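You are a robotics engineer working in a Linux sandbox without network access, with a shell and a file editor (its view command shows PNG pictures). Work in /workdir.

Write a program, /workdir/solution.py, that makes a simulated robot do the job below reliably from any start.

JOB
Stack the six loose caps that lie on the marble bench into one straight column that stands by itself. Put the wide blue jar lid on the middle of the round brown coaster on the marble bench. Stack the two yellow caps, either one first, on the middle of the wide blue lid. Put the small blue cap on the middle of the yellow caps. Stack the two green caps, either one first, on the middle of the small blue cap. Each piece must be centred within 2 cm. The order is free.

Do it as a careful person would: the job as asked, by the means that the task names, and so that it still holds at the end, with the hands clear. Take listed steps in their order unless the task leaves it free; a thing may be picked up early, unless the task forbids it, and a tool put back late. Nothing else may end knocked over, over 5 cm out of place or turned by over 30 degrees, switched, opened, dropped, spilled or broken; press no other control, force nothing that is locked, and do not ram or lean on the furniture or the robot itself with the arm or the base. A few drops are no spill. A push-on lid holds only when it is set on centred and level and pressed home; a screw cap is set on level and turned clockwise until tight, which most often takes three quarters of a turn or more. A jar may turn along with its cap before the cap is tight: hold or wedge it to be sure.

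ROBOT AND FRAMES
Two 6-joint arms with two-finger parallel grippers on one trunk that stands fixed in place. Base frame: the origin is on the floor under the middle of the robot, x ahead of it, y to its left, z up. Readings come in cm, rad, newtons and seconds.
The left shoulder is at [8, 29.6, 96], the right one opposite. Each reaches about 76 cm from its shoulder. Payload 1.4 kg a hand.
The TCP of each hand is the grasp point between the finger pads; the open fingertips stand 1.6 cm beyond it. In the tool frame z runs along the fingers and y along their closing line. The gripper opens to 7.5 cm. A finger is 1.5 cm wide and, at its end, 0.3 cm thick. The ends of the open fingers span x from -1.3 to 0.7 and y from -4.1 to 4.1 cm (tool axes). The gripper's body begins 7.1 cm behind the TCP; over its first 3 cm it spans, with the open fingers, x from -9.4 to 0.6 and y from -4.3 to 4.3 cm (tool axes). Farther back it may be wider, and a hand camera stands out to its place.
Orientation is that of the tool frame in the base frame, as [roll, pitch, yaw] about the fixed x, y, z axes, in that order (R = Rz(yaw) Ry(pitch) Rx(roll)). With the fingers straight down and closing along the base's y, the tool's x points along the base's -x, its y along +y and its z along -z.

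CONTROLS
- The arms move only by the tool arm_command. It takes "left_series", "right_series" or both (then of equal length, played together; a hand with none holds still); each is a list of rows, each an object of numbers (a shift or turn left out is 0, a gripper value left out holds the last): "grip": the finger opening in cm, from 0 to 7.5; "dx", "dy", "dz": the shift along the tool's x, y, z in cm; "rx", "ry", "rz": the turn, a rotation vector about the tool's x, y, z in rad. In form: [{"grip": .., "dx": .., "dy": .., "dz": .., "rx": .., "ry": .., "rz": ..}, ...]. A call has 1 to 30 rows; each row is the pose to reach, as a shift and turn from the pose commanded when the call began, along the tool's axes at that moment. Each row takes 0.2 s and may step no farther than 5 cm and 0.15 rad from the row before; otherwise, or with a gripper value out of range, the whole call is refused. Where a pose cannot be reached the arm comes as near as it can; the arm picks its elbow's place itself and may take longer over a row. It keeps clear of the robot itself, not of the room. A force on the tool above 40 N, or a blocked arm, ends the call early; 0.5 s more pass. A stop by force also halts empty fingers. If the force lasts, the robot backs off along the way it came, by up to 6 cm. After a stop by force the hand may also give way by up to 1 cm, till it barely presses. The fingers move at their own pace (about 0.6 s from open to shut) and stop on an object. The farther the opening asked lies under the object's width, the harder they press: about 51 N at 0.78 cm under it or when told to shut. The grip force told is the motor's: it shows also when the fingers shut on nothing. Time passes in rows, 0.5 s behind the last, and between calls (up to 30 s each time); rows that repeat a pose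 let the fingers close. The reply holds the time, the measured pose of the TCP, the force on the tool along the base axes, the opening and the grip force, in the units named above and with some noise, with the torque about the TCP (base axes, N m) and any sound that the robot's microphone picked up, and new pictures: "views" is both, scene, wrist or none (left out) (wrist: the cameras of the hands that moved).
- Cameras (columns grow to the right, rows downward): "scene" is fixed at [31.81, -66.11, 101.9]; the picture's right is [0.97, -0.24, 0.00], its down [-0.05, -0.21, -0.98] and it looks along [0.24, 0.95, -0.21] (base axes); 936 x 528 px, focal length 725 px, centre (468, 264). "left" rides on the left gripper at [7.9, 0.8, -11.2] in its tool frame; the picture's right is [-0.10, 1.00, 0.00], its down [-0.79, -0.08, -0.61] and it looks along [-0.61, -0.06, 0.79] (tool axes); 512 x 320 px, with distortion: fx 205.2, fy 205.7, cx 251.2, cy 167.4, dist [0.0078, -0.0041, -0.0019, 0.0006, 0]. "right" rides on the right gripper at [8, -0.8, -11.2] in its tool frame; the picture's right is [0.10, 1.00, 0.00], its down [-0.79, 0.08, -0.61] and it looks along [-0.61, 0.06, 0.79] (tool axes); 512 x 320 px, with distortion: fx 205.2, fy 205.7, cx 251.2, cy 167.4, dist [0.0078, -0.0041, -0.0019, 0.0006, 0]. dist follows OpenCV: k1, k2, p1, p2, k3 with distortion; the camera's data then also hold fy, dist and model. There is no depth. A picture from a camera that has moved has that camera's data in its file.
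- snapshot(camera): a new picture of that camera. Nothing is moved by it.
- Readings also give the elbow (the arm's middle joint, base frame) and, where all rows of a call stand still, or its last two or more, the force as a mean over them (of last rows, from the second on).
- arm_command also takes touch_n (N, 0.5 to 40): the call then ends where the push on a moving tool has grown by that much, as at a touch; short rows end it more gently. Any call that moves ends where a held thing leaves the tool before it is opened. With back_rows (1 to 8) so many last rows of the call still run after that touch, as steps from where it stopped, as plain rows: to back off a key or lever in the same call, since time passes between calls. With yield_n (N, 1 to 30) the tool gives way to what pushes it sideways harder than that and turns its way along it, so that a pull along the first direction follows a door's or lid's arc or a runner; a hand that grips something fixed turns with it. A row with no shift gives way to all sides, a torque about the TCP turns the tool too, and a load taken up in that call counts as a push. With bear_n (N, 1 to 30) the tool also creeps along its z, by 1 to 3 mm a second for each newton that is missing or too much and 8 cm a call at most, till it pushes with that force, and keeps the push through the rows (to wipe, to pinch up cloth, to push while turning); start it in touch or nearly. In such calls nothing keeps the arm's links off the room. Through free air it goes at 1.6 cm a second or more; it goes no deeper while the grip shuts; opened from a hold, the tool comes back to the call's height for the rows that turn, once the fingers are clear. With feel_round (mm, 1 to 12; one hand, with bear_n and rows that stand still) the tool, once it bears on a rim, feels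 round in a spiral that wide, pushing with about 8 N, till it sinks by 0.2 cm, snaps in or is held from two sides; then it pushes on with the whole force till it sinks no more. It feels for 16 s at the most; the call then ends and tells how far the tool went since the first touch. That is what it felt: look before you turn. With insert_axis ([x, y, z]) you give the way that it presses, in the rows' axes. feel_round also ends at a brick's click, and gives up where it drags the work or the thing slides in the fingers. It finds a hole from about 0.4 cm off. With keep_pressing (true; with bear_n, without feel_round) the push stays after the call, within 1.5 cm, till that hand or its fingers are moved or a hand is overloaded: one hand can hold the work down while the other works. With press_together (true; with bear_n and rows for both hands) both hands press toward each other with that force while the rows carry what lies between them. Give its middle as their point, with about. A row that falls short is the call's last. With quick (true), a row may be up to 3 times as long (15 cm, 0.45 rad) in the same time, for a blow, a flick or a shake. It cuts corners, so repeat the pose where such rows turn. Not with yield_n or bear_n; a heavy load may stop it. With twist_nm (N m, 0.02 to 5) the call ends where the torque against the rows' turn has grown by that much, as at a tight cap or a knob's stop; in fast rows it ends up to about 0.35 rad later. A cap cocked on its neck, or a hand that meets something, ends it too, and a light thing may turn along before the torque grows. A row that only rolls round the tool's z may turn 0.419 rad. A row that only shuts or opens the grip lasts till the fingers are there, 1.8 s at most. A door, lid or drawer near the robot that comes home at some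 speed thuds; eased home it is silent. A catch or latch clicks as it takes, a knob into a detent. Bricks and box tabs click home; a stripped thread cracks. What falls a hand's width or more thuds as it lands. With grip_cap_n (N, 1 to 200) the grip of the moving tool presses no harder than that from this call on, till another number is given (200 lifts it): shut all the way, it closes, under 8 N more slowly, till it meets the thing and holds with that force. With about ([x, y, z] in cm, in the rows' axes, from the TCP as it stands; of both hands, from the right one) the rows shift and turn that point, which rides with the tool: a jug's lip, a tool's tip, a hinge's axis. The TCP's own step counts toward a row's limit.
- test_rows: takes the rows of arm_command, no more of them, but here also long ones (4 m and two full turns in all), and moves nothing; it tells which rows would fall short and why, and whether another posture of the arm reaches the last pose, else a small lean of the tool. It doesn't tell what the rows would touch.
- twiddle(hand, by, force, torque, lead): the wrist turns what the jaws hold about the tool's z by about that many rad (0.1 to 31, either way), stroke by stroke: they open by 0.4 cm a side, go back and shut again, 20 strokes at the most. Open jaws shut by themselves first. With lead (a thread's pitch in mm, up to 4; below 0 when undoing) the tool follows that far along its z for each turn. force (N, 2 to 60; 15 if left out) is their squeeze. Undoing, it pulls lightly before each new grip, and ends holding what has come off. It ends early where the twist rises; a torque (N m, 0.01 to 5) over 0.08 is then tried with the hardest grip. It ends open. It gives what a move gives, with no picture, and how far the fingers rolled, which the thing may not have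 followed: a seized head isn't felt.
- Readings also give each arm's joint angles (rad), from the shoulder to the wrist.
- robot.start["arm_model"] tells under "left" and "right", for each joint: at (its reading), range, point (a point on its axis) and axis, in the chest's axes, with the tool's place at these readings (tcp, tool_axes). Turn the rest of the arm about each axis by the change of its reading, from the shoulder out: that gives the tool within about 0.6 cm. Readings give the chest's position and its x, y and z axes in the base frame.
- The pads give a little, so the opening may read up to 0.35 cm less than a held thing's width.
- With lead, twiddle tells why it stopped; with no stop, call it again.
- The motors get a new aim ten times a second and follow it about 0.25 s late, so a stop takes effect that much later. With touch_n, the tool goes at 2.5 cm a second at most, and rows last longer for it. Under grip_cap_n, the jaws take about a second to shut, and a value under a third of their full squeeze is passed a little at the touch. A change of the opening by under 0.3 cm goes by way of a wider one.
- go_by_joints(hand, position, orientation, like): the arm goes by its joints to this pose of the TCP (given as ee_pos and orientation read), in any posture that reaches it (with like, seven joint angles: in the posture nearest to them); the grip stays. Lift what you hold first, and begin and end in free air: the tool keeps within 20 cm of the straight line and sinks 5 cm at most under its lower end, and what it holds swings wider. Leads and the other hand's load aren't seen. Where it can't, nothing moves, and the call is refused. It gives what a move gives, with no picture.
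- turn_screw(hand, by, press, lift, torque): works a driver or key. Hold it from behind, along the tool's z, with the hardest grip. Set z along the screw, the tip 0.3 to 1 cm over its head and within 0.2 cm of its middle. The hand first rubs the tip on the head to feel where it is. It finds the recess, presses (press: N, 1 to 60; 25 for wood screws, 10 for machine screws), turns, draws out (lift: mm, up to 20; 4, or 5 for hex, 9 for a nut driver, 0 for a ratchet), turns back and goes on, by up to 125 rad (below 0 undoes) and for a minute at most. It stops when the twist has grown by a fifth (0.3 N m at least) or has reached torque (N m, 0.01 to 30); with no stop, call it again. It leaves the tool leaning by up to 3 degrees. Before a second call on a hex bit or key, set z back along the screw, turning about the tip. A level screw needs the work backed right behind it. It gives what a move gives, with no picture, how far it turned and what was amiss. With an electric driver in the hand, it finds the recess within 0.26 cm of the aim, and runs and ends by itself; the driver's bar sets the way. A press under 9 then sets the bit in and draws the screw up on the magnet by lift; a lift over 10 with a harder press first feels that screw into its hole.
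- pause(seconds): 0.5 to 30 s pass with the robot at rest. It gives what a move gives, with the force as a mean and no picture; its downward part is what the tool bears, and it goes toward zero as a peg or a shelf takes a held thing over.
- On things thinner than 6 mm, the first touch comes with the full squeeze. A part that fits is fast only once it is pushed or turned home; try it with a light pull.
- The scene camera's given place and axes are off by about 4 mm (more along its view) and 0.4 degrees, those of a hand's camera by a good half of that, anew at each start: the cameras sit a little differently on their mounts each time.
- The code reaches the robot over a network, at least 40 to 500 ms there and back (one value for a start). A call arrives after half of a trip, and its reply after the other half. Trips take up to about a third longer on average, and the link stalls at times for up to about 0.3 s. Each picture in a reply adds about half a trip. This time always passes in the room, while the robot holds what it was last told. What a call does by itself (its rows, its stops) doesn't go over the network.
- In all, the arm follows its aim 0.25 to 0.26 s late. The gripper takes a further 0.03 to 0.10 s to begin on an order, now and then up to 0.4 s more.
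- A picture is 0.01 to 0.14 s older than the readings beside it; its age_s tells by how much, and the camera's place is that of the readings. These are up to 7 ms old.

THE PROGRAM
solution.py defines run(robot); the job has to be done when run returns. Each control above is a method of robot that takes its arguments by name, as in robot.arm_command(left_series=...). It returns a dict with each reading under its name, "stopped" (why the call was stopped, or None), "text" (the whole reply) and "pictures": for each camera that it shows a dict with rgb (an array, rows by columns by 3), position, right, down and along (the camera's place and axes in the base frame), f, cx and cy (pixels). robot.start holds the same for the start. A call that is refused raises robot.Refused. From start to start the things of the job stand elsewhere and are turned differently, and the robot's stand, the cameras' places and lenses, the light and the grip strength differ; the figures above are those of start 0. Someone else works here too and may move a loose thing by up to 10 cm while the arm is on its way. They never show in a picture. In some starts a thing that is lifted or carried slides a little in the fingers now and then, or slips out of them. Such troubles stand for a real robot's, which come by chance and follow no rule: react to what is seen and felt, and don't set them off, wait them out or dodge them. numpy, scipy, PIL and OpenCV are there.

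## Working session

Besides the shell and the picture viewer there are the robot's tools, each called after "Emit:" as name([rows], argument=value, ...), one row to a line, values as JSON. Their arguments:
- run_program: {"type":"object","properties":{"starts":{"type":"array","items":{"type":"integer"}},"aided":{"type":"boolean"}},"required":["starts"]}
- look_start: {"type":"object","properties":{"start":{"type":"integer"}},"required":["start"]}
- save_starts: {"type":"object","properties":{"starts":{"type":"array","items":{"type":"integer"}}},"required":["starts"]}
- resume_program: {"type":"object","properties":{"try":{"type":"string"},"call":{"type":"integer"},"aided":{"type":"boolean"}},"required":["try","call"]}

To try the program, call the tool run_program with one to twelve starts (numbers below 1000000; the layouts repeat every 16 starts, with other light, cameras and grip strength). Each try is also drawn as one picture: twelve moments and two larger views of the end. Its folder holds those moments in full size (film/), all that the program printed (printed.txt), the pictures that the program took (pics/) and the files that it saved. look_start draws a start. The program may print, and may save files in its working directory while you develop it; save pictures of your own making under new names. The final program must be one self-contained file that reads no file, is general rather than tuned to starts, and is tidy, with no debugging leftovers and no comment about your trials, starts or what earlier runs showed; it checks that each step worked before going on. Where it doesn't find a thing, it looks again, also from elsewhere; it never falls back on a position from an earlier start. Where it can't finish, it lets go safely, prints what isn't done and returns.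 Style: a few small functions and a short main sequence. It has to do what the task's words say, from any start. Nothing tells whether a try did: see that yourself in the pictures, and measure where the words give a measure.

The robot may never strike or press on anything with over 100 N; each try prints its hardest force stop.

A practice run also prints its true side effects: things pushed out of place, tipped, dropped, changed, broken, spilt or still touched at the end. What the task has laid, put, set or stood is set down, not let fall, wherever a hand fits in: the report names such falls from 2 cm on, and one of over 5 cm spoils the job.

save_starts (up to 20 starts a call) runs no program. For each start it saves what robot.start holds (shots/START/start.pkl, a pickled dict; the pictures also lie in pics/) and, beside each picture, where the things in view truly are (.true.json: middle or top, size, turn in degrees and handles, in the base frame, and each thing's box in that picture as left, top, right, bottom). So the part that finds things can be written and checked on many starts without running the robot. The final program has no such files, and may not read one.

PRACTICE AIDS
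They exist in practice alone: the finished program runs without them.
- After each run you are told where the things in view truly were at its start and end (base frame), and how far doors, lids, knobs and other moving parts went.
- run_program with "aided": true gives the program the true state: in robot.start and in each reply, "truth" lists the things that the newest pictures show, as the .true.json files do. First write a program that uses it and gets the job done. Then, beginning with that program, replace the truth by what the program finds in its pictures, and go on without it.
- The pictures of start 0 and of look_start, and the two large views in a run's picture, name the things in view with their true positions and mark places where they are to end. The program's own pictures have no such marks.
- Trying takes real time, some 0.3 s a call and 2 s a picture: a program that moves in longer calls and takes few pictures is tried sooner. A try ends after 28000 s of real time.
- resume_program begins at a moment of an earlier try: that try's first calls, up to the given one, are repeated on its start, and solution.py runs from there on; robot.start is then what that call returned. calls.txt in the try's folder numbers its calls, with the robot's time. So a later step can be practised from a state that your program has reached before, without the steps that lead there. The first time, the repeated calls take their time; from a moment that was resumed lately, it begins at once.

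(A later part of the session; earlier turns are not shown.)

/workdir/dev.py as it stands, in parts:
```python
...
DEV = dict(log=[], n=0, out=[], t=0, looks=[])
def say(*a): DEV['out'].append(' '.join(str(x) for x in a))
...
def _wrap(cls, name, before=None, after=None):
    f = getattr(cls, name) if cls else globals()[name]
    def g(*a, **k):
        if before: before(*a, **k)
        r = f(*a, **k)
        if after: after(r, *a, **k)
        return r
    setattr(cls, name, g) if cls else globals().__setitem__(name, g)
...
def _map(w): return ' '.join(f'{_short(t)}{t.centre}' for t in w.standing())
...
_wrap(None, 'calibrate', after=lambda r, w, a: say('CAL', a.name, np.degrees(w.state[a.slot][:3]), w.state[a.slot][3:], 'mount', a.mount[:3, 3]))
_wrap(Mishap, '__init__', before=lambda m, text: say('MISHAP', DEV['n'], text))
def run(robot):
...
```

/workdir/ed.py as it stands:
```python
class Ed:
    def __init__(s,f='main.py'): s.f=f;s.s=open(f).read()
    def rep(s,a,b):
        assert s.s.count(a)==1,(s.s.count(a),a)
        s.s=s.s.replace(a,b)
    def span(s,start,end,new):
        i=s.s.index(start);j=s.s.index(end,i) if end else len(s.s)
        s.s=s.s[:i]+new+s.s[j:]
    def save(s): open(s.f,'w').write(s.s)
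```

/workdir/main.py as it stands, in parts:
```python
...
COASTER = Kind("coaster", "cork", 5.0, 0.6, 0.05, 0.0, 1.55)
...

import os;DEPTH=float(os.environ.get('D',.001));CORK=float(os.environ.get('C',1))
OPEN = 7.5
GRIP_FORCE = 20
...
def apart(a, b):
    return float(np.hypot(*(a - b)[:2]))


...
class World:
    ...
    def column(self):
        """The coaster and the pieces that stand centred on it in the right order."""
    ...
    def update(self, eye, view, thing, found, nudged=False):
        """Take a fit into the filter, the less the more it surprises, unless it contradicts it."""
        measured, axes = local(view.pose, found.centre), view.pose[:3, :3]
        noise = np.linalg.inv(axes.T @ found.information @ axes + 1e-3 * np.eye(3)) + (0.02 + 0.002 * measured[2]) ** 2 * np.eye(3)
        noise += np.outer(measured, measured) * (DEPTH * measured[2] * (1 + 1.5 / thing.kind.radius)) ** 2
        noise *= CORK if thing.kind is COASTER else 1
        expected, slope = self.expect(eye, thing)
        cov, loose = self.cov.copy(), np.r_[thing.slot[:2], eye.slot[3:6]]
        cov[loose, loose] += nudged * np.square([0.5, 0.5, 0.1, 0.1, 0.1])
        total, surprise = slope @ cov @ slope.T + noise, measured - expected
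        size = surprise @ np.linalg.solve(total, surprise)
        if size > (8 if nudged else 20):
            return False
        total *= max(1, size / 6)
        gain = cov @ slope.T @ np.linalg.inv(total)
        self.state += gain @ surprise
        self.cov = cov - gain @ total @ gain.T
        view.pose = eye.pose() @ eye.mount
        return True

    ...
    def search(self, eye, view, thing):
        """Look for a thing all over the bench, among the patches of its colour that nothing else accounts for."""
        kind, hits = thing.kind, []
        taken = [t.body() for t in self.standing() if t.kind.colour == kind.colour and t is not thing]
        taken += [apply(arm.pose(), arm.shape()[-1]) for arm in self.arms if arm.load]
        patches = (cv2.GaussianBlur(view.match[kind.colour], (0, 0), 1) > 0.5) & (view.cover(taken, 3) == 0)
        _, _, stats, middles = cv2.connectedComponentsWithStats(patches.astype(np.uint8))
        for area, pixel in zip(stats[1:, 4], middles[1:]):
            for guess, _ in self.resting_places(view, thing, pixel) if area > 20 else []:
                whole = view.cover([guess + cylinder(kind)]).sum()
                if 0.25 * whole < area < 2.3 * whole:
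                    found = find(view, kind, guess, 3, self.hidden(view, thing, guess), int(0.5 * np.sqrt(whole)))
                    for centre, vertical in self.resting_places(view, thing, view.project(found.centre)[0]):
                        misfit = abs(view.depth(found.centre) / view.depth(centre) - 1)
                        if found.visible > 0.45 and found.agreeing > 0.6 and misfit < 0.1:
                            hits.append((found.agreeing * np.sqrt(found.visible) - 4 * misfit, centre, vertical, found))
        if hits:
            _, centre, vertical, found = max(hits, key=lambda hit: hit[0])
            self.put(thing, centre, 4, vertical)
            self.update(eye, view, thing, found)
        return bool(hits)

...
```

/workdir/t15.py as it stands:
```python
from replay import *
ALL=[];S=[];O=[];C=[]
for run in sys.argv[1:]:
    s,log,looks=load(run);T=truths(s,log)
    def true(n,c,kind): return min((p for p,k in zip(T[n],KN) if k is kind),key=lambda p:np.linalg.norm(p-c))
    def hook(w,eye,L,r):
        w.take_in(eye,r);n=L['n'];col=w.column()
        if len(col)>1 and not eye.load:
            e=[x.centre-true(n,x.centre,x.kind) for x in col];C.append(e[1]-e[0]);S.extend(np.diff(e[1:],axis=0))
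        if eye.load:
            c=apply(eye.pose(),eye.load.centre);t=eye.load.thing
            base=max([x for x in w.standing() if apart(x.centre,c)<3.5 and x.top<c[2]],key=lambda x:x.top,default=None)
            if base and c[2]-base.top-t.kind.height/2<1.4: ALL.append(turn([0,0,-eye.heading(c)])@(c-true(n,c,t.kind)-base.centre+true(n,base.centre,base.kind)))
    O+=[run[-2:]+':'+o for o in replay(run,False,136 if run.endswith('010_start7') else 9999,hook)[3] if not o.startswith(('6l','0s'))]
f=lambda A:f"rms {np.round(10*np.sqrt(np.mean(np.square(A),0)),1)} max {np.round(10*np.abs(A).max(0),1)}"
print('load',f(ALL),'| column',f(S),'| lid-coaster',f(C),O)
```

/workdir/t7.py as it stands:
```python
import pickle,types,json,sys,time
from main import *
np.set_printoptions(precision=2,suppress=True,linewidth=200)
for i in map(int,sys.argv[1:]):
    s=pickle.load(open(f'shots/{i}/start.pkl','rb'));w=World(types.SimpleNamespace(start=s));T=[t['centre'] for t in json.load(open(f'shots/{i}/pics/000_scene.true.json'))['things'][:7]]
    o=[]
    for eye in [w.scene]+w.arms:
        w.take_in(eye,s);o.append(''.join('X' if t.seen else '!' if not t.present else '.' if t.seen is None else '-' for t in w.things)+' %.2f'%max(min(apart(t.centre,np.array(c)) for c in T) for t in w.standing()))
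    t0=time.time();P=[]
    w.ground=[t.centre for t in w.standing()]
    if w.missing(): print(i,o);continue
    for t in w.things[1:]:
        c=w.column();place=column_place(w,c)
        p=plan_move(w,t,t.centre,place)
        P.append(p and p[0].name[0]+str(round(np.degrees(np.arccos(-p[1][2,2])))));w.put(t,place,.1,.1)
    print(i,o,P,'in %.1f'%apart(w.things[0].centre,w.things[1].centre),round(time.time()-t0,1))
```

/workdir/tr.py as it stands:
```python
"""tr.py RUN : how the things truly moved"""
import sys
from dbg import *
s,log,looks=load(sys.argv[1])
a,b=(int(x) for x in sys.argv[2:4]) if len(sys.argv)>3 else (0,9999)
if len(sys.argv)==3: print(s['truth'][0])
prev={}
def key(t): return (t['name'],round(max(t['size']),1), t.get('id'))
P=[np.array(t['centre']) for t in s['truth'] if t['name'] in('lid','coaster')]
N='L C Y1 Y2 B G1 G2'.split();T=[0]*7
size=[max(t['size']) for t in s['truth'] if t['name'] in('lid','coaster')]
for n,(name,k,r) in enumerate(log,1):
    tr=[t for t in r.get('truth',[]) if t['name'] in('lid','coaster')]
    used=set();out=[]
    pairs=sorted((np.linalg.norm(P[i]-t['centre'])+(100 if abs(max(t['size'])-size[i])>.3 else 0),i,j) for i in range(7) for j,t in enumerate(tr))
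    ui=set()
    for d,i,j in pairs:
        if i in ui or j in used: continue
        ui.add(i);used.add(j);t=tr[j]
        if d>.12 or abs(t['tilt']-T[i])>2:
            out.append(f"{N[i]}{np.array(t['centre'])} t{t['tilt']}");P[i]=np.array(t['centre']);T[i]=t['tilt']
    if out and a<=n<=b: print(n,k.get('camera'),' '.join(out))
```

View /workdir/v/a.png

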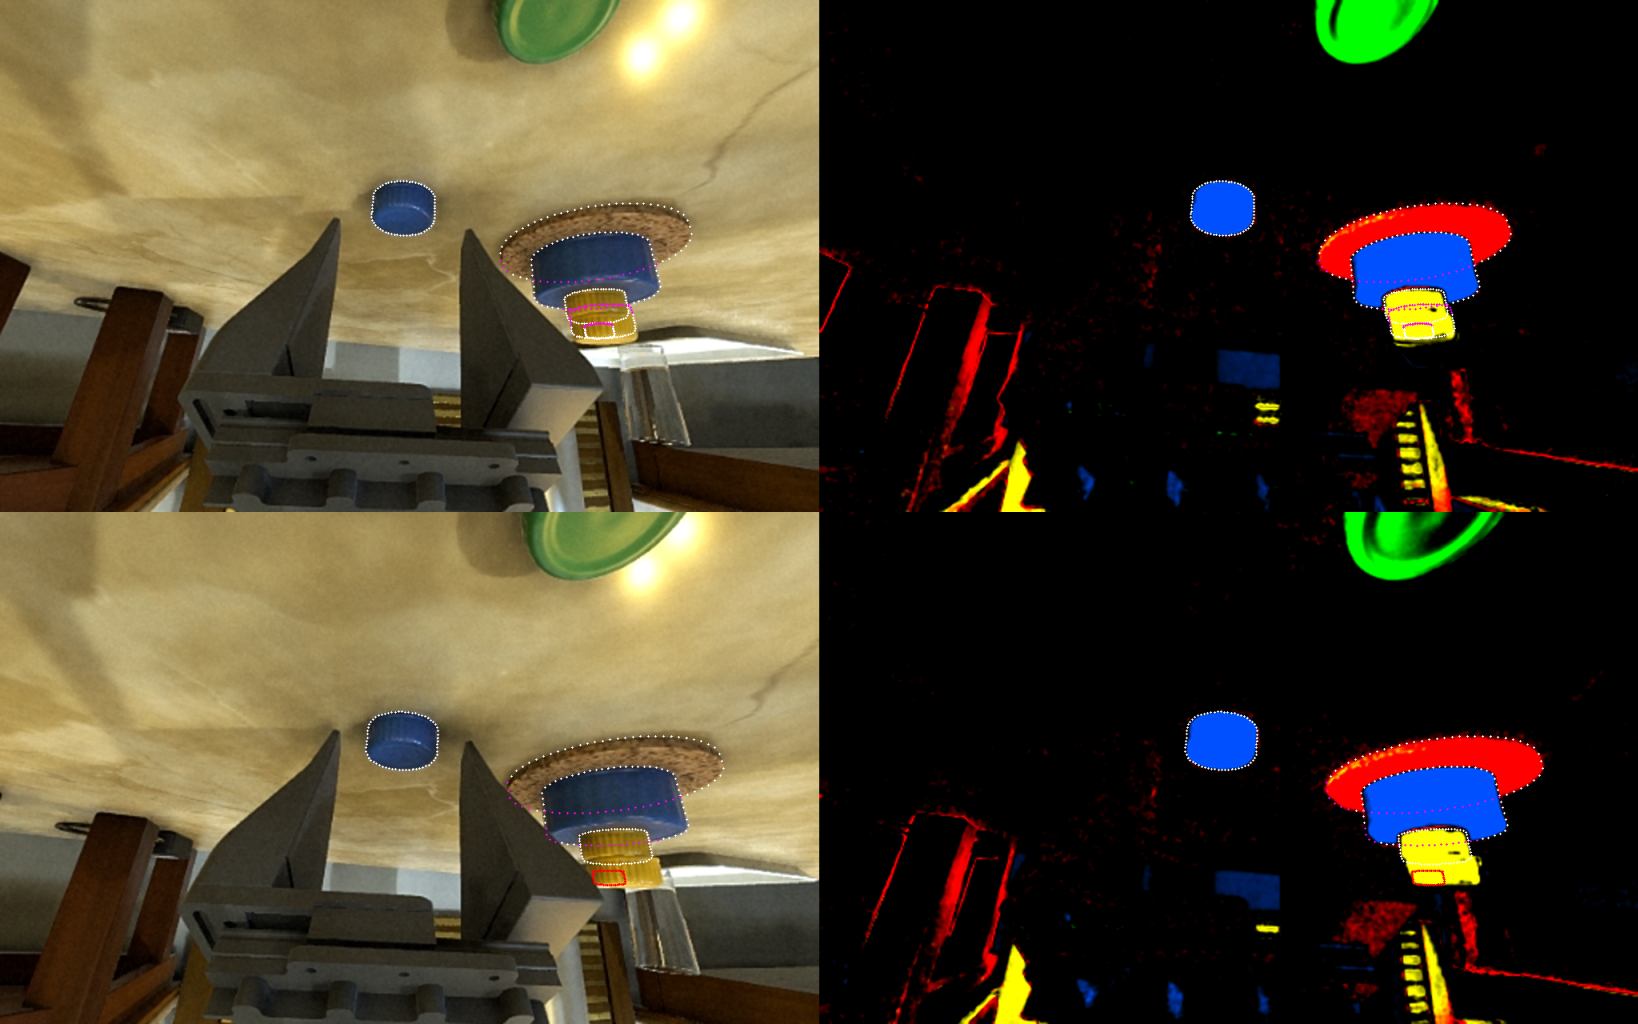

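```bash
cd /workdir && python3 - <<'EOF'
from ed import *
e=Ed()
e.rep("import os;DEPTH=float(os.environ.get('D',.001));CORK=float(os.environ.get('C',1))\n","")
e.rep("(DEPTH * measured[2]","(0.0006 * measured[2]")
e.rep("        noise *= CORK if thing.kind is COASTER else 1\n","")
e.rep('''                        if found.visible > 0.45 and found.agreeing > 0.6 and misfit < 0.1:
''','''                        least = 0.7 if thing.present and apart(centre, thing.centre) > 3 else 0.36
                        if found.agreeing > 0.6 and found.agreeing * found.visible > least and misfit < 0.1:
''')
e.save()
d=Ed('dev.py')
d.rep("_wrap(Mishap, '__init__'","_wrap(None, 'recover', before=lambda w: say('RECOVER', DEV['n']), after=lambda r, w: say('MAP', len(w.column()), _map(w)))\n_wrap(Mishap, '__init__'")
d.save()
EOF
python3 t15.py runs/009* runs/010*; python3 t7.py 0 1 4 5 8 9 10 12 13 14 15 2>&1 | cut -c1-230 | tail -40; cat main.py dev.py > solution.py
```

```text
load rms [1.4 0.6 0.6] max [3.4 1.7 1.4] | column rms [0.9 0.7 0.6] max [7.8 4.  1.2] | lid-coaster rms [1.  0.7 0.1] max [5.1 6.4 0.3] []
0 ['XXXXXXX 0.52', '.XXXXXX 0.25', '.X.XXXX 0.21'] ['l55', 'l52', 'l52', None, 'l52', 'l52'] in 0.0 2.0
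1 ['XXXXXXX 1.20', 'XX-XXX. 0.82', '.X..XXX 0.62'] ['l52', 'l52', 'l52', None, 'l52', 'l52'] in 0.0 1.0
4 ['XXXXXXX 0.95', '.X.XXXX 0.62', '.X.XXXX 0.73'] ['l46', 'l46', 'l46', 'l49', 'l46', 'l46'] in 0.0 0.5
5 ['XXX!XXX 0.53', 'XX.XXXX 0.40', 'XX-XXXX 0.20'] ['r46', 'l52', 'r46', 'r46', 'r46', 'r46'] in 0.0 0.5
8 ['XXXXXXX 0.38', 'XXXXXXX 0.28', 'XXXXXXX 0.29'] ['r25', 'r22', 'l25', 'r22', 'r22', 'r22'] in 0.0 0.0
9 ['XXXXXXX 0.88', '.XXXXXX 0.40', '.XXXXXX 0.35'] ['r37', 'r37', 'l37', 'r37', 'r37', 'r37'] in 0.0 0.3
10 ['XXXXXXX 0.71', 'XXXXXXX 0.52', 'XXXXXXX 0.43'] ['r31', 'l43', 'r31', 'r31', 'r31', 'r34'] in 0.0 0.2
12 ['XXXXXXX 0.61', 'XX-X... 0.59', '.X-XX.X 0.15'] ['l52', 'l52', 'l52', 'l52', 'l52', 'l52'] in 0.0 1.2
13 ['XXXXXXX 0.45', '.XX..XX 0.41', 'XX..XXX 0.43'] ['l34', 'l34', 'l34', 'r40', 'l37', 'l37'] in 0.0 0.2
14 ['XXXXXXX 0.96', 'XX.XXXX 0.24', 'XX..XXX 0.21'] ['r52', None, 'r52', 'r52', 'r52', 'r52'] in 0.0 1.1
15 ['XXXXXXX 0.89', 'XXX.XXX 0.25', 'XXXXXXX 0.30'] ['l22', 'r22', 'l22', 'r22', 'r22', 'r25'] in 0.0 0.0
```

Emit:
run_program(starts=[4,9,10,11,12,13,14,15,16,23], aided=true)

```text
start 4: the program ran to its end; ended at 207 s after 223 calls; force stops 0; side effects: none; picture: runs/011_start4/film.png
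truly, at the start (base frame, cm): lid middle [48.0, 15.0, 73.3], turned -90.0 degrees; coaster middle [68.1, 3.7, 72.3], turned -90.0 degrees; lid middle [60.0, 15.0, 72.6], turned -90.0 degrees; lid middle [45.0, 4.0, 72.6], turned -90.0 degrees; lid middle [60.0, -15.0, 72.6], turned -90.0 degrees; lid middle [45.0, -7.0, 72.5], turned -90.0 degrees; lid middle [50.0, -15.0, 72.5], turned -90.0 degrees
truly, at the end (base frame, cm): lid middle [67.8, 3.6, 73.9], turned -94.0 degrees; coaster middle [68.1, 3.7, 72.3], turned -90.0 degrees; lid middle [67.8, 3.8, 75.8], turned -98.0 degrees; lid middle [67.8, 3.9, 77.1], turned -79.0 degrees; lid middle [67.4, 4.1, 78.4], turned -72.0 degrees; lid middle [67.7, 4.0, 79.6], turned -70.0 degrees; lid middle [67.4, 4.1, 80.7], turned -68.0 degrees
truly, parts that move: top chest drawer slides from 0 (shut) to 343 (open) mm: 0 at the start, 0 to 0 on the way, 0 at the end; middle chest drawer slides from 0 (shut) to 343 (open) mm: 0 at the start, 0 to 0 on the way, 0 at the end; left low cupboard door turns from 0 (shut) to 108 (open) degrees: 0 at the start, 0 to 0 on the way, 0 at the end
the small blue cap is not where it was; looking again
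the small blue cap is not where it was; looking again
the small blue cap is not where it was; looking again
the small blue cap is not where it was; looking again
The six caps stand in one column on the coaster.

start 9: the program ran to its end; ended at 337 s after 283 calls; force stops 0; side effects: none; picture: runs/011_start9/film.png
truly, at the start (base frame, cm): lid middle [43.0, 15.0, 73.3], turned -90.0 degrees; coaster middle [60.5, -0.1, 72.3], turned 168.0 degrees; lid middle [55.0, 15.0, 72.6], turned -90.0 degrees; lid middle [40.0, 4.0, 72.6], turned -90.0 degrees; lid middle [55.0, -15.0, 72.6], turned -90.0 degrees; lid middle [40.0, -7.0, 72.5], turned -90.0 degrees; lid middle [45.0, -15.0, 72.5], turned -90.0 degrees; top chest drawer middle [52.0, 29.8, 53.8], slid to 0.0 (shut 0.0, open 34.3)
truly, at the end (base frame, cm): lid middle [60.2, -0.3, 73.9], turned -112.0 degrees; coaster middle [60.5, -0.1, 72.3], turned 168.0 degrees; lid middle [60.3, -0.5, 75.8], turned -102.0 degrees; lid middle [60.4, -0.4, 77.1], turned -81.0 degrees; lid middle [60.2, -0.4, 78.4], turned 153.0 degrees; lid middle [59.6, -0.2, 80.4], turned 98.0 degrees; lid middle [60.1, -0.3, 79.4], turned 128.0 degrees
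truly, parts that move: top chest drawer slides from 0 (shut) to 343 (open) mm: 0 at the start, 0 to 0 on the way, 0 at the end; middle chest drawer slides from 0 (shut) to 343 (open) mm: 0 at the start, 0 to 0 on the way, 0 at the end
the small blue cap is not where it was; looking again
The six caps stand in one column on the coaster.

start 10: the program ran to its end; ended at 176 s after 165 calls; force stops 0; side effects: none; picture: runs/011_start10/film.png
truly, at the start (base frame, cm): lid middle [48.0, 10.0, 73.3], turned -90.0 degrees; coaster middle [60.9, -5.4, 72.3], turned 80.0 degrees; lid middle [60.0, 10.0, 72.6], turned -90.0 degrees; lid middle [45.0, -1.0, 72.6], turned -90.0 degrees; lid middle [60.0, -20.0, 72.6], turned -90.0 degrees; lid middle [45.0, -12.0, 72.5], turned -90.0 degrees; lid middle [50.0, -20.0, 72.5], turned -90.0 degrees
truly, at the end (base frame, cm): lid middle [61.1, -5.3, 73.9], turned -109.0 degrees; coaster middle [60.9, -5.4, 72.3], turned 80.0 degrees; lid middle [61.3, -5.5, 75.8], turned -103.0 degrees; lid middle [61.3, -5.3, 77.1], turned -103.0 degrees; lid middle [61.1, -5.3, 78.4], turned -76.0 degrees; lid middle [61.2, -5.3, 79.6], turned -91.0 degrees; lid middle [61.1, -5.4, 80.7], turned -79.0 degrees
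truly, parts that move: top chest drawer slides from 0 (shut) to 343 (open) mm: 0 at the start, 0 to 0 on the way, 0 at the end
The six caps stand in one column on the coaster.

start 11: the program ran to its end; ended at 179 s after 165 calls; force stops 0; side effects: none; picture: runs/011_start11/film.png
truly, at the start (base frame, cm): lid middle [43.0, 10.0, 73.3], turned -90.0 degrees; coaster middle [53.1, -3.4, 72.3], turned 125.0 degrees; lid middle [55.0, 10.0, 72.6], turned -90.0 degrees; lid middle [40.0, -1.0, 72.6], turned -90.0 degrees; lid middle [55.0, -20.0, 72.6], turned -90.0 degrees; lid middle [40.0, -12.0, 72.5], turned -90.0 degrees; lid middle [45.0, -20.0, 72.5], turned -90.0 degrees; top chest drawer middle [52.0, 24.8, 53.8], slid to 0.0 (shut 0.0, open 34.3)
truly, at the end (base frame, cm): lid middle [53.4, -3.3, 73.9], turned -107.0 degrees; coaster middle [53.1, -3.4, 72.3], turned 125.0 degrees; lid middle [53.8, -3.4, 77.1], turned -103.0 degrees; lid middle [53.7, -3.1, 75.8], turned -101.0 degrees; lid middle [53.7, -3.2, 78.4], turned -71.0 degrees; lid middle [53.7, -3.1, 79.6], turned -89.0 degrees; lid middle [53.8, -3.1, 80.7], turned -75.0 degrees
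truly, parts that move: top chest drawer slides from 0 (shut) to 343 (open) mm: 0 at the start, 0 to 0 on the way, 0 at the end
The six caps stand in one column on the coaster.

start 12: the program ran to its end; ended at 166 s after 167 calls; force stops 0; side effects: none; picture: runs/011_start12/film.png
truly, at the start (base frame, cm): lid middle [48.0, 20.0, 73.3], turned -90.0 degrees; coaster middle [70.4, 4.7, 72.3], turned -34.0 degrees; lid middle [60.0, 20.0, 72.6], turned -90.0 degrees; lid middle [45.0, 9.0, 72.6], turned -90.0 degrees; lid middle [60.0, -10.0, 72.6], turned -90.0 degrees; lid middle [45.0, -2.0, 72.5], turned -90.0 degrees; lid middle [50.0, -10.0, 72.5], turned -90.0 degrees
truly, at the end (base frame, cm): lid middle [69.8, 4.9, 73.9], turned -98.0 degrees; coaster middle [70.4, 4.7, 72.3], turned -34.0 degrees; lid middle [70.1, 4.7, 75.8], turned -102.0 degrees; lid middle [69.9, 4.8, 77.1], turned -83.0 degrees; lid middle [69.8, 4.9, 78.4], turned -75.0 degrees; lid middle [69.6, 5.1, 80.7], turned -72.0 degrees; lid middle [69.8, 5.0, 79.6], turned -69.0 degrees
truly, parts that move: top chest drawer slides from 0 (shut) to 343 (open) mm: 0 at the start, 0 to 0 on the way, 0 at the end; middle chest drawer slides from 0 (shut) to 343 (open) mm: 0 at the start, 0 to 0 on the way, 0 at the end; left low cupboard door turns from 0 (shut) to 108 (open) degrees: 0 at the start, 0 to 0 on the way, 0 at the end
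The six caps stand in one column on the coaster.

start 13: the program ran to its end; ended at 199 s after 170 calls; force stops 0; side effects: none; picture: runs/011_start13/film.png
truly, at the start (base frame, cm): lid middle [48.0, 20.0, 73.3], turned -90.0 degrees; coaster middle [60.6, 0.3, 72.3], turned -173.0 degrees; lid middle [60.0, 20.0, 72.6], turned -90.0 degrees; lid middle [45.0, 9.0, 72.6], turned -90.0 degrees; lid middle [60.0, -10.0, 72.6], turned -90.0 degrees; lid middle [45.0, -2.0, 72.5], turned -90.0 degrees; lid middle [50.0, -10.0, 72.5], turned -90.0 degrees
truly, at the end (base frame, cm): lid middle [60.5, 0.2, 73.9], turned -105.0 degrees; coaster middle [60.6, 0.3, 72.3], turned -173.0 degrees; lid middle [60.7, 0.1, 77.1], turned -108.0 degrees; lid middle [60.5, 0.3, 75.8], turned -89.0 degrees; lid middle [60.5, 0.3, 78.4], turned -81.0 degrees; lid middle [60.3, 0.4, 80.7], turned -79.0 degrees; lid middle [60.4, 0.4, 79.6], turned -77.0 degrees
truly, parts that move: top chest drawer slides from 0 (shut) to 343 (open) mm: 0 at the start, 0 to 0 on the way, 0 at the end; middle chest drawer slides from 0 (shut) to 343 (open) mm: 0 at the start, 0 to 0 on the way, 0 at the end; left low cupboard door turns from 0 (shut) to 108 (open) degrees: 0 at the start, 0 to 0 on the way, 0 at the end
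The six caps stand in one column on the coaster.

start 14: the program ran to its end; ended at 238 s after 190 calls; force stops 0; side effects: none; picture: runs/011_start14/film.png
truly, at the start (base frame, cm): lid middle [53.0, 10.0, 73.3], turned -90.0 degrees; coaster middle [72.2, -8.4, 72.3], turned 18.0 degrees; lid middle [65.0, 10.0, 72.6], turned -90.0 degrees; lid middle [50.0, -1.0, 72.6], turned -90.0 degrees; lid middle [65.0, -20.0, 72.6], turned -90.0 degrees; lid middle [50.0, -12.0, 72.5], turned -90.0 degrees; lid middle [55.0, -20.0, 72.5], turned -90.0 degrees
truly, at the end (base frame, cm): lid middle [72.4, -8.2, 73.9], turned -112.0 degrees; coaster middle [72.2, -8.4, 72.3], turned 18.0 degrees; lid middle [72.2, -8.5, 75.8], turned -134.0 degrees; lid middle [72.2, -8.4, 77.1], turned -107.0 degrees; lid middle [72.0, -8.4, 78.4], turned -85.0 degrees; lid middle [72.1, -8.3, 80.7], turned -94.0 degrees; lid middle [72.0, -8.4, 79.6], turned -83.0 degrees
truly, parts that move: top chest drawer slides from 0 (shut) to 343 (open) mm: 0 at the start, 0 to 0 on the way, 0 at the end
The six caps stand in one column on the coaster.

start 15: the program ran to its end; ended at 237 s after 170 calls; force stops 0; side effects: none; picture: runs/011_start15/film.png
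truly, at the start (base frame, cm): lid middle [43.0, 15.0, 73.3], turned -90.0 degrees; coaster middle [53.8, -2.0, 72.3], turned 103.0 degrees; lid middle [55.0, 15.0, 72.6], turned -90.0 degrees; lid middle [40.0, 4.0, 72.6], turned -90.0 degrees; lid middle [55.0, -15.0, 72.6], turned -90.0 degrees; lid middle [40.0, -7.0, 72.5], turned -90.0 degrees; lid middle [45.0, -15.0, 72.5], turned -90.0 degrees
truly, at the end (base frame, cm): lid middle [53.9, -2.1, 73.9], turned -102.0 degrees; coaster middle [53.8, -2.0, 72.3], turned 103.0 degrees; lid middle [54.3, -2.2, 77.1], turned -107.0 degrees; lid middle [54.0, -2.1, 75.8], turned -104.0 degrees; lid middle [54.1, -2.1, 78.4], turned -77.0 degrees; lid middle [54.2, -2.0, 79.6], turned -94.0 degrees; lid middle [54.2, -2.0, 80.7], turned -81.0 degrees
truly, parts that move: top chest drawer slides from 0 (shut) to 343 (open) mm: 0 at the start, 0 to 0 on the way, 0 at the end; middle chest drawer slides from 0 (shut) to 343 (open) mm: 0 at the start, 0 to 0 on the way, 0 at the end
The six caps stand in one column on the coaster.

start 16: the program ran to its end; ended at 402 s after 351 calls; force stops 1, the hardest at 40 N; side effects: none; picture: runs/011_start16/film.png
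truly, at the start (base frame, cm): lid middle [53.0, 20.0, 73.3], turned -90.0 degrees; coaster middle [73.2, 6.7, 72.3], turned 91.0 degrees; lid middle [65.0, 20.0, 72.6], turned -90.0 degrees; lid middle [50.0, 9.0, 72.6], turned -90.0 degrees; lid middle [65.0, -10.0, 72.6], turned -90.0 degrees; lid middle [50.0, -2.0, 72.5], turned -90.0 degrees; lid middle [55.0, -10.0, 72.5], turned -90.0 degrees
truly, at the end (base frame, cm): lid middle [73.2, 6.8, 73.9], turned -97.0 degrees; coaster middle [73.3, 6.7, 72.3], turned 91.0 degrees; lid middle [72.5, 7.0, 75.8], turned -99.0 degrees; lid middle [72.7, 7.0, 77.1], turned -170.0 degrees; lid middle [72.6, 7.1, 78.4], turned -74.0 degrees; lid middle [72.4, 7.2, 80.7], turned -73.0 degrees; lid middle [72.5, 7.0, 79.6], turned -70.0 degrees
truly, parts that move: top chest drawer slides from 0 (shut) to 343 (open) mm: 0 at the start, 0 to 0 on the way, 0 at the end; middle chest drawer slides from 0 (shut) to 343 (open) mm: 0 at the start, 0 to 0 on the way, 0 at the end; left low cupboard door turns from 0 (shut) to 108 (open) degrees: 0 at the start, 0 to 0 on the way, 0 at the end
the wide blue lid does not line up with its place; looking again
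the wide blue lid does not line up with its place; looking again
the wide blue lid does not line up with its place; looking again
the wide blue lid does not line up with its place; looking again
the left arm stopped: stopped in row 1 (left hand): the force on the tool passed its limit at 40 N (the readings are from after the stop); the commanded pose is now the measured one; looking again
the yellow cap is not where it was; looking again
The six caps stand in one column on the coaster.

start 23: the program ran to its end; ended at 217 s after 168 calls; force stops 0; side effects: none; picture: runs/011_start23/film.png
truly, at the start (base frame, cm): lid middle [48.0, 10.0, 73.3], turned -90.0 degrees; coaster middle [68.9, -5.7, 72.3], turned -114.0 degrees; lid middle [60.0, 10.0, 72.6], turned -90.0 degrees; lid middle [45.0, -1.0, 72.6], turned -90.0 degrees; lid middle [60.0, -20.0, 72.6], turned -90.0 degrees; lid middle [45.0, -12.0, 72.5], turned -90.0 degrees; lid middle [50.0, -20.0, 72.5], turned -90.0 degrees
truly, at the end (base frame, cm): lid middle [68.9, -5.5, 73.9], turned -112.0 degrees; coaster middle [68.9, -5.7, 72.3], turned -114.0 degrees; lid middle [69.0, -5.6, 75.8], turned -106.0 degrees; lid middle [69.1, -5.6, 77.1], turned -106.0 degrees; lid middle [69.1, -5.4, 78.4], turned -79.0 degrees; lid middle [69.3, -5.5, 80.7], turned -93.0 degrees; lid middle [69.4, -5.2, 79.6], turned -81.0 degrees
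truly, parts that move: top chest drawer slides from 0 (shut) to 343 (open) mm: 0 at the start, 0 to 0 on the way, 0 at the end; left low cupboard door turns from 0 (shut) to 108 (open) degrees: 0 at the start, 0 to 0 on the way, 0 at the end
The six caps stand in one column on the coaster.
```

```bash
cd /workdir && grep -v "mv#\|grip#" runs/011_start9/trace.txt | sed -n '/PICK.*small blue/,$p' | grep "PICK\|SET\|MISHAP\|found\|!!\|MAP\|\^" | grep -v "scene.*\^" | cut -c1-150 | sed 's/  */ /g' | head -70; python3 tr.py 011_start9 85 999 | grep "B\[\|t[0-9][0-9]" | cut -c1-120 | head -50
```

```text
PICK #94 t=119.3 small blue cap [ 55.11 -15.08 72.64] right tilt 37 swing 0
 look#107 right CLYY^.. [ 54.72 -15.16 76.24] load [0.39 0.01 1.12] pitch 37 w 3.06 est-true [-0.03 -0.14 0.11] tilt 0 
SET #107 [60.65 -0.15 78.43] tilt 37 swing 0
 look#110 right CLYY^.. [58.24 -1.38 83.31] load [0.37 0.01 1.16] pitch 37 w 3.06 est-true [-0.12 -0.07 0.05] tilt 0 
 look#112 right CLYY^.. [59.08 -0.91 81.67] load [0.37 0.01 1.15] pitch 37 w 3.06 est-true [-0.07 -0.01 0.03] tilt 0 
 look#114 right CL.Y^.. [59.67 -0.61 80.64] load [0.36 0.01 1.16] pitch 37 w 3.06 est-true [-0.08 -0.11 0.09] tilt 0 
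MAP 5 C[60.5 -0.15 72.3 ] L[60.52 -0.15 73.88] Y[60.73 -0.17 77.13] Y[60.66 -0.27 75.87] B[60.75 0.03 78.44] G[39.98 -7.19 72.55] G[ 45.03 -15.15 7
PICK #120 t=155.5 green cap [ 45.03 -15.15 72.55] right tilt 37 swing 0
 look#131 right CL...G^ [ 45.08 -15.25 76.28] load [0.65 0. 1.16] pitch 38 w 2.64 est-true [-0.04 -0.19 0.06] tilt 1 
SET #131 [60.67 -0.14 79.64] tilt 38 swing 0
 look#134 right CL.YB.^ [58.9 -1.38 84.55] load [0.64 0.02 1.17] pitch 38 w 2.64 est-true [-0.02 -0.07 0.02] tilt 0 
 look#136 right CL.YB.^ [59.86 -0.76 83.09] load [0.64 0.01 1.18] pitch 38 w 2.64 est-true [ 0.05 -0.05 0.07] tilt 0 
 look#138 right CL.YB.^ [60.16 -0.5 82.02] load [0.7 0.01 1.1 ] pitch 38 w 2.64 est-true [-0.03 -0.04 0.02] tilt 0 
MAP 6 C[60.46 -0.16 72.3 ] L[60.52 -0.16 73.88] Y[60.72 -0.19 77.13] Y[60.66 -0.29 75.88] B[60.74 0.01 78.44] G[39.98 -7.24 72.55] G[60.78 0.01 79.6
PICK #144 t=182.6 green cap [39.98 -7.24 72.55] right tilt 37 swing 0
 look#155 right CL...^. [39.85 -7.26 76.05] load [0.49 0. 0.99] pitch 37 w 2.64 est-true [-0.08 -0.34 0.07] tilt 0 
SET #155 [60.69 -0.12 80.74] tilt 37 swing 0
 look#158 right CL.Y.^G [58.44 -0.85 85.63] load [0.46 0.01 1.04] pitch 37 w 2.64 est-true [-0.04 -0.22 0.02] tilt 0 
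 look#160 right CL.Y.^G [59.39 -0.71 84.16] load [0.53 0. 0.95] pitch 37 w 2.64 est-true [-0.17 -0.23 0.08] tilt 0 
 look#162 right CL.YB^G [59.99 -0.39 83. ] load [ 0.47 -0. 1.02] pitch 37 w 2.64 est-true [-0.1 -0.17 0.1 ] tilt 0 
 look#172 scene CLYYB.G found B[57.47 5.34 72.65] found G[54.56 12.12 72.55]
 look#173 right CLYYBGG [57.54 -1.72 86.46] found G[55.68 7.8 72.55]
MISHAP 173 the small blue cap is not where it was
MAP 4 C[60.54 -0.13 72.3 ] L[60.33 -0.18 73.88] Y[60.55 -0.23 77.13] Y[60.43 -0.32 75.88] B[57.51 5.26 72.65] G[55.68 7.74 72.55] G[54.67 12.38 72.5
PICK #178 t=219.7 small blue cap [57.51 5.26 72.65] left tilt 34 swing -12
 look#191 left CL..^GG [57.37 4.9 76.07] load [0.49 0.11 1.36] pitch 34 w 3.06 est-true [ 0.42 -0.13 -0.33] tilt 166 
SET #191 [60.37 -0.32 78.41] tilt 34 swing 0
 look#195 left CLYY^.. [58.34 0.84 83.41] load [0.6 0.01 0.58] pitch 34 w 3.06 est-true [-0.09 0.14 0.2 ] tilt 165 
 look#197 left CLYY^.. [59.59 0.02 81.92] load [0.8 0.03 0.31] pitch 34 w 3.06 est-true [-0.22 0.28 0.31] tilt 165 
 look#199 left CLYY^.. [60.39 -0.42 80.88] load [0.88 0.03 0.24] pitch 34 w 3.06 est-true [-0.32 0.29 0.39] tilt 165 
MAP 4 C[60.49 -0.09 72.28] L[60.15 -0.24 73.87] Y[60.36 -0.29 77.11] Y[60.26 -0.37 75.88] B[60.91 -0.78 78.42] G[55.45 7.55 72.56] G[54.52 12.13 72.5
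PICK #205 t=254.5 small blue cap [60.91 -0.78 78.42] left tilt 37 swing 0
 look#216 left CLYY^.. [60.38 -0.55 81.61] load [0.34 0. 1.47] pitch 37 w 3.03 est-true [ 0.11 -0.04 0.04] tilt 180 
SET #216 [60.25 -0.3 78.41] tilt 37 swing 0
 look#219 left CLYY^.. [57.57 0.99 83.16] load [0.32 0. 1.49] pitch 37 w 3.03 est-true [ 0.11 -0.02 -0.03] tilt 179 
 look#221 left CLYY^.. [58.81 0.46 82.24] load [0.32 0.01 1.5 ] pitch 37 w 3.03 est-true [ 0.19 -0.05 -0.14] tilt 179 
 look#223 left CL.Y^.. [59.03 0.31 80.78] load [0.34 0. 1.48] pitch 37 w 3.03 est-true [ 0.17 -0.09 -0. ] tilt 179 
MAP 5 C[60.49 -0.08 72.28] L[60.16 -0.25 73.87] Y[60.38 -0.32 77.11] Y[60.26 -0.39 75.89] B[60.29 -0.36 78.41] G[55.43 7.54 72.56] G[54.51 12.11 72.5
PICK #230 t=278.0 green cap [55.43 7.54 72.56] left tilt 37 swing -0
 look#241 left CL.Y.^G [55.34 7.6 76.27] load [0.65 0.01 1.63] pitch 37 w 2.61 est-true [ 0.18 0.01 -0.02] tilt 179 
SET #241 [60.27 -0.34 79.62] tilt 37 swing 0
 look#245 left CL.YB^. [58.27 0.89 84.98] load [0.62 0.01 1.68] pitch 37 w 2.61 est-true [ 0.24 -0.06 -0.03] tilt 179 
 look#247 left CL.YB^. [58.87 0.49 83.3 ] load [0.59 0. 1.72] pitch 37 w 2.61 est-true [ 0.28 -0.09 -0.13] tilt 179 
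 look#249 left CL.YB^. [59.33 0.26 82.37] load [0.77 0.02 1.49] pitch 37 w 2.61 est-true [ 0.1 0.03 -0.08] tilt 179 
MAP 6 C[60.5 -0.11 72.28] L[60.24 -0.27 73.86] Y[60.42 -0.36 77.11] Y[60.34 -0.39 75.89] B[60.27 -0.38 78.43] G[60.2 -0.17 79.62] G[54.56 12.02 72.5
PICK #255 t=303.5 green cap [54.56 12.02 72.56] left tilt 37 swing 0
 look#266 left CL.YBG^ [54.74 12.03 76.28] load [0.6 0.01 1.51] pitch 37 w 2.58 est-true [ 0.26 -0.02 0.02] tilt 180 
SET #266 [60.27 -0.35 80.73] tilt 37 swing 0
 look#270 left CL.Y.G^ [58.16 1.06 86.3 ] load [0.53 0.01 1.63] pitch 37 w 2.58 est-true [ 0.37 -0.12 -0.11] tilt 180 
 look#272 left CL.Y.G^ [58.7 0.69 84.41] load [ 0.5 -0. 1.67] pitch 37 w 2.58 est-true [ 0.43 -0.21 -0.12] tilt 180 
 look#274 left CL.Y.G^ [59.33 0.18 83.54] load [ 0.48 -0.01 1.7 ] pitch 37 w 2.58 est-true [ 0.5 -0.16 -0.1 ] tilt 180 
MAP 7 C[60.65 -0.13 72.27] L[60.29 -0.29 73.86] Y[60.49 -0.37 77.11] Y[60.43 -0.41 75.89] B[60.23 -0.43 78.44] G[60.16 -0.26 79.63] G[59.87 -0.23 80.7
106 None B[ 55.1 -14.9  75. ] t0
108 None B[58.7 -1.1 82.1] t0
111 None B[59.5 -0.7 80.5] t0
113 None B[60.1 -0.3 79.4] t0
115 None B[60.7  0.  78.6] t0
116 None B[60.7  0.  78.4] t0
166 None L[60.2 -0.3 73.9] t0 B[60.4 -0.2 78.4] t0 G2[60.5 -0.1 79.6] t0 Y1[60.3 -0.4 75.8] t0 Y2[60.4 -0.3 77.1] t0 G1[
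169 None B[60.1  0.4 78.4] t13 G2[60.1  0.8 79.5] t13 G1[60.2  0.9 80.6] t13
170 None B[57.2  4.6 73.5] t170 G2[55.8  7.  72.8] t171 G1[54.4 11.7 72.7] t172
171 None G1[54.5 12.  72.5] t180 B[57.1  4.8 73. ] t166 G2[55.5  7.4 72.5] t180
189 None B[57.2  4.9 73. ] t165
190 None G2[55.4  7.5 72.5] t180 B[57.3  4.9 75. ] t166
192 None B[57.2  4.9 79.9] t166
193 None B[58.3  0.9 82.4] t165
196 None B[59.4  0.  80.9] t165
198 None B[60.2 -0.4 79.8] t165
200 None B[60.7 -0.7 78.8] t165
201 None B[60.8 -0.8 78.4] t180
215 None B[60.8 -0.8 80.2] t179
217 None B[58.   0.7 81.8] t179
220 None B[59.2  0.2 81. ] t179
222 None B[59.4  0.1 79.4] t179
224 None B[60.2 -0.4 78.8] t179
225 None B[60.1 -0.4 78.7] t180
226 None B[60.2 -0.4 78.4] t180
239 None G2[55.5  7.6 72.6] t179
240 None G2[55.6  7.4 74.6] t179
242 None G2[55.7  7.4 78.6] t179
243 None G2[58.5  0.7 83.4] t179
246 None G2[59.1  0.3 81.7] t179
248 None G2[59.5  0.1 80.8] t179
250 None G2[60.3 -0.4 79.8] t179
251 None G2[60.1 -0.3 79.4] t160
264 None G1[54.6 12.  72.6] t180
265 None G1[54.9 11.9 74.7] t180
267 None G1[54.9 11.9 75.6] t180
268 None G1[58.3  0.9 84.8] t180
271 None G1[58.8  0.6 82.9] t180
273 None G1[59.4  0.  82. ] t180
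275 None G1[59.9 -0.2 81. ] t180
276 None G1[59.6 -0.2 80.4] t160
```

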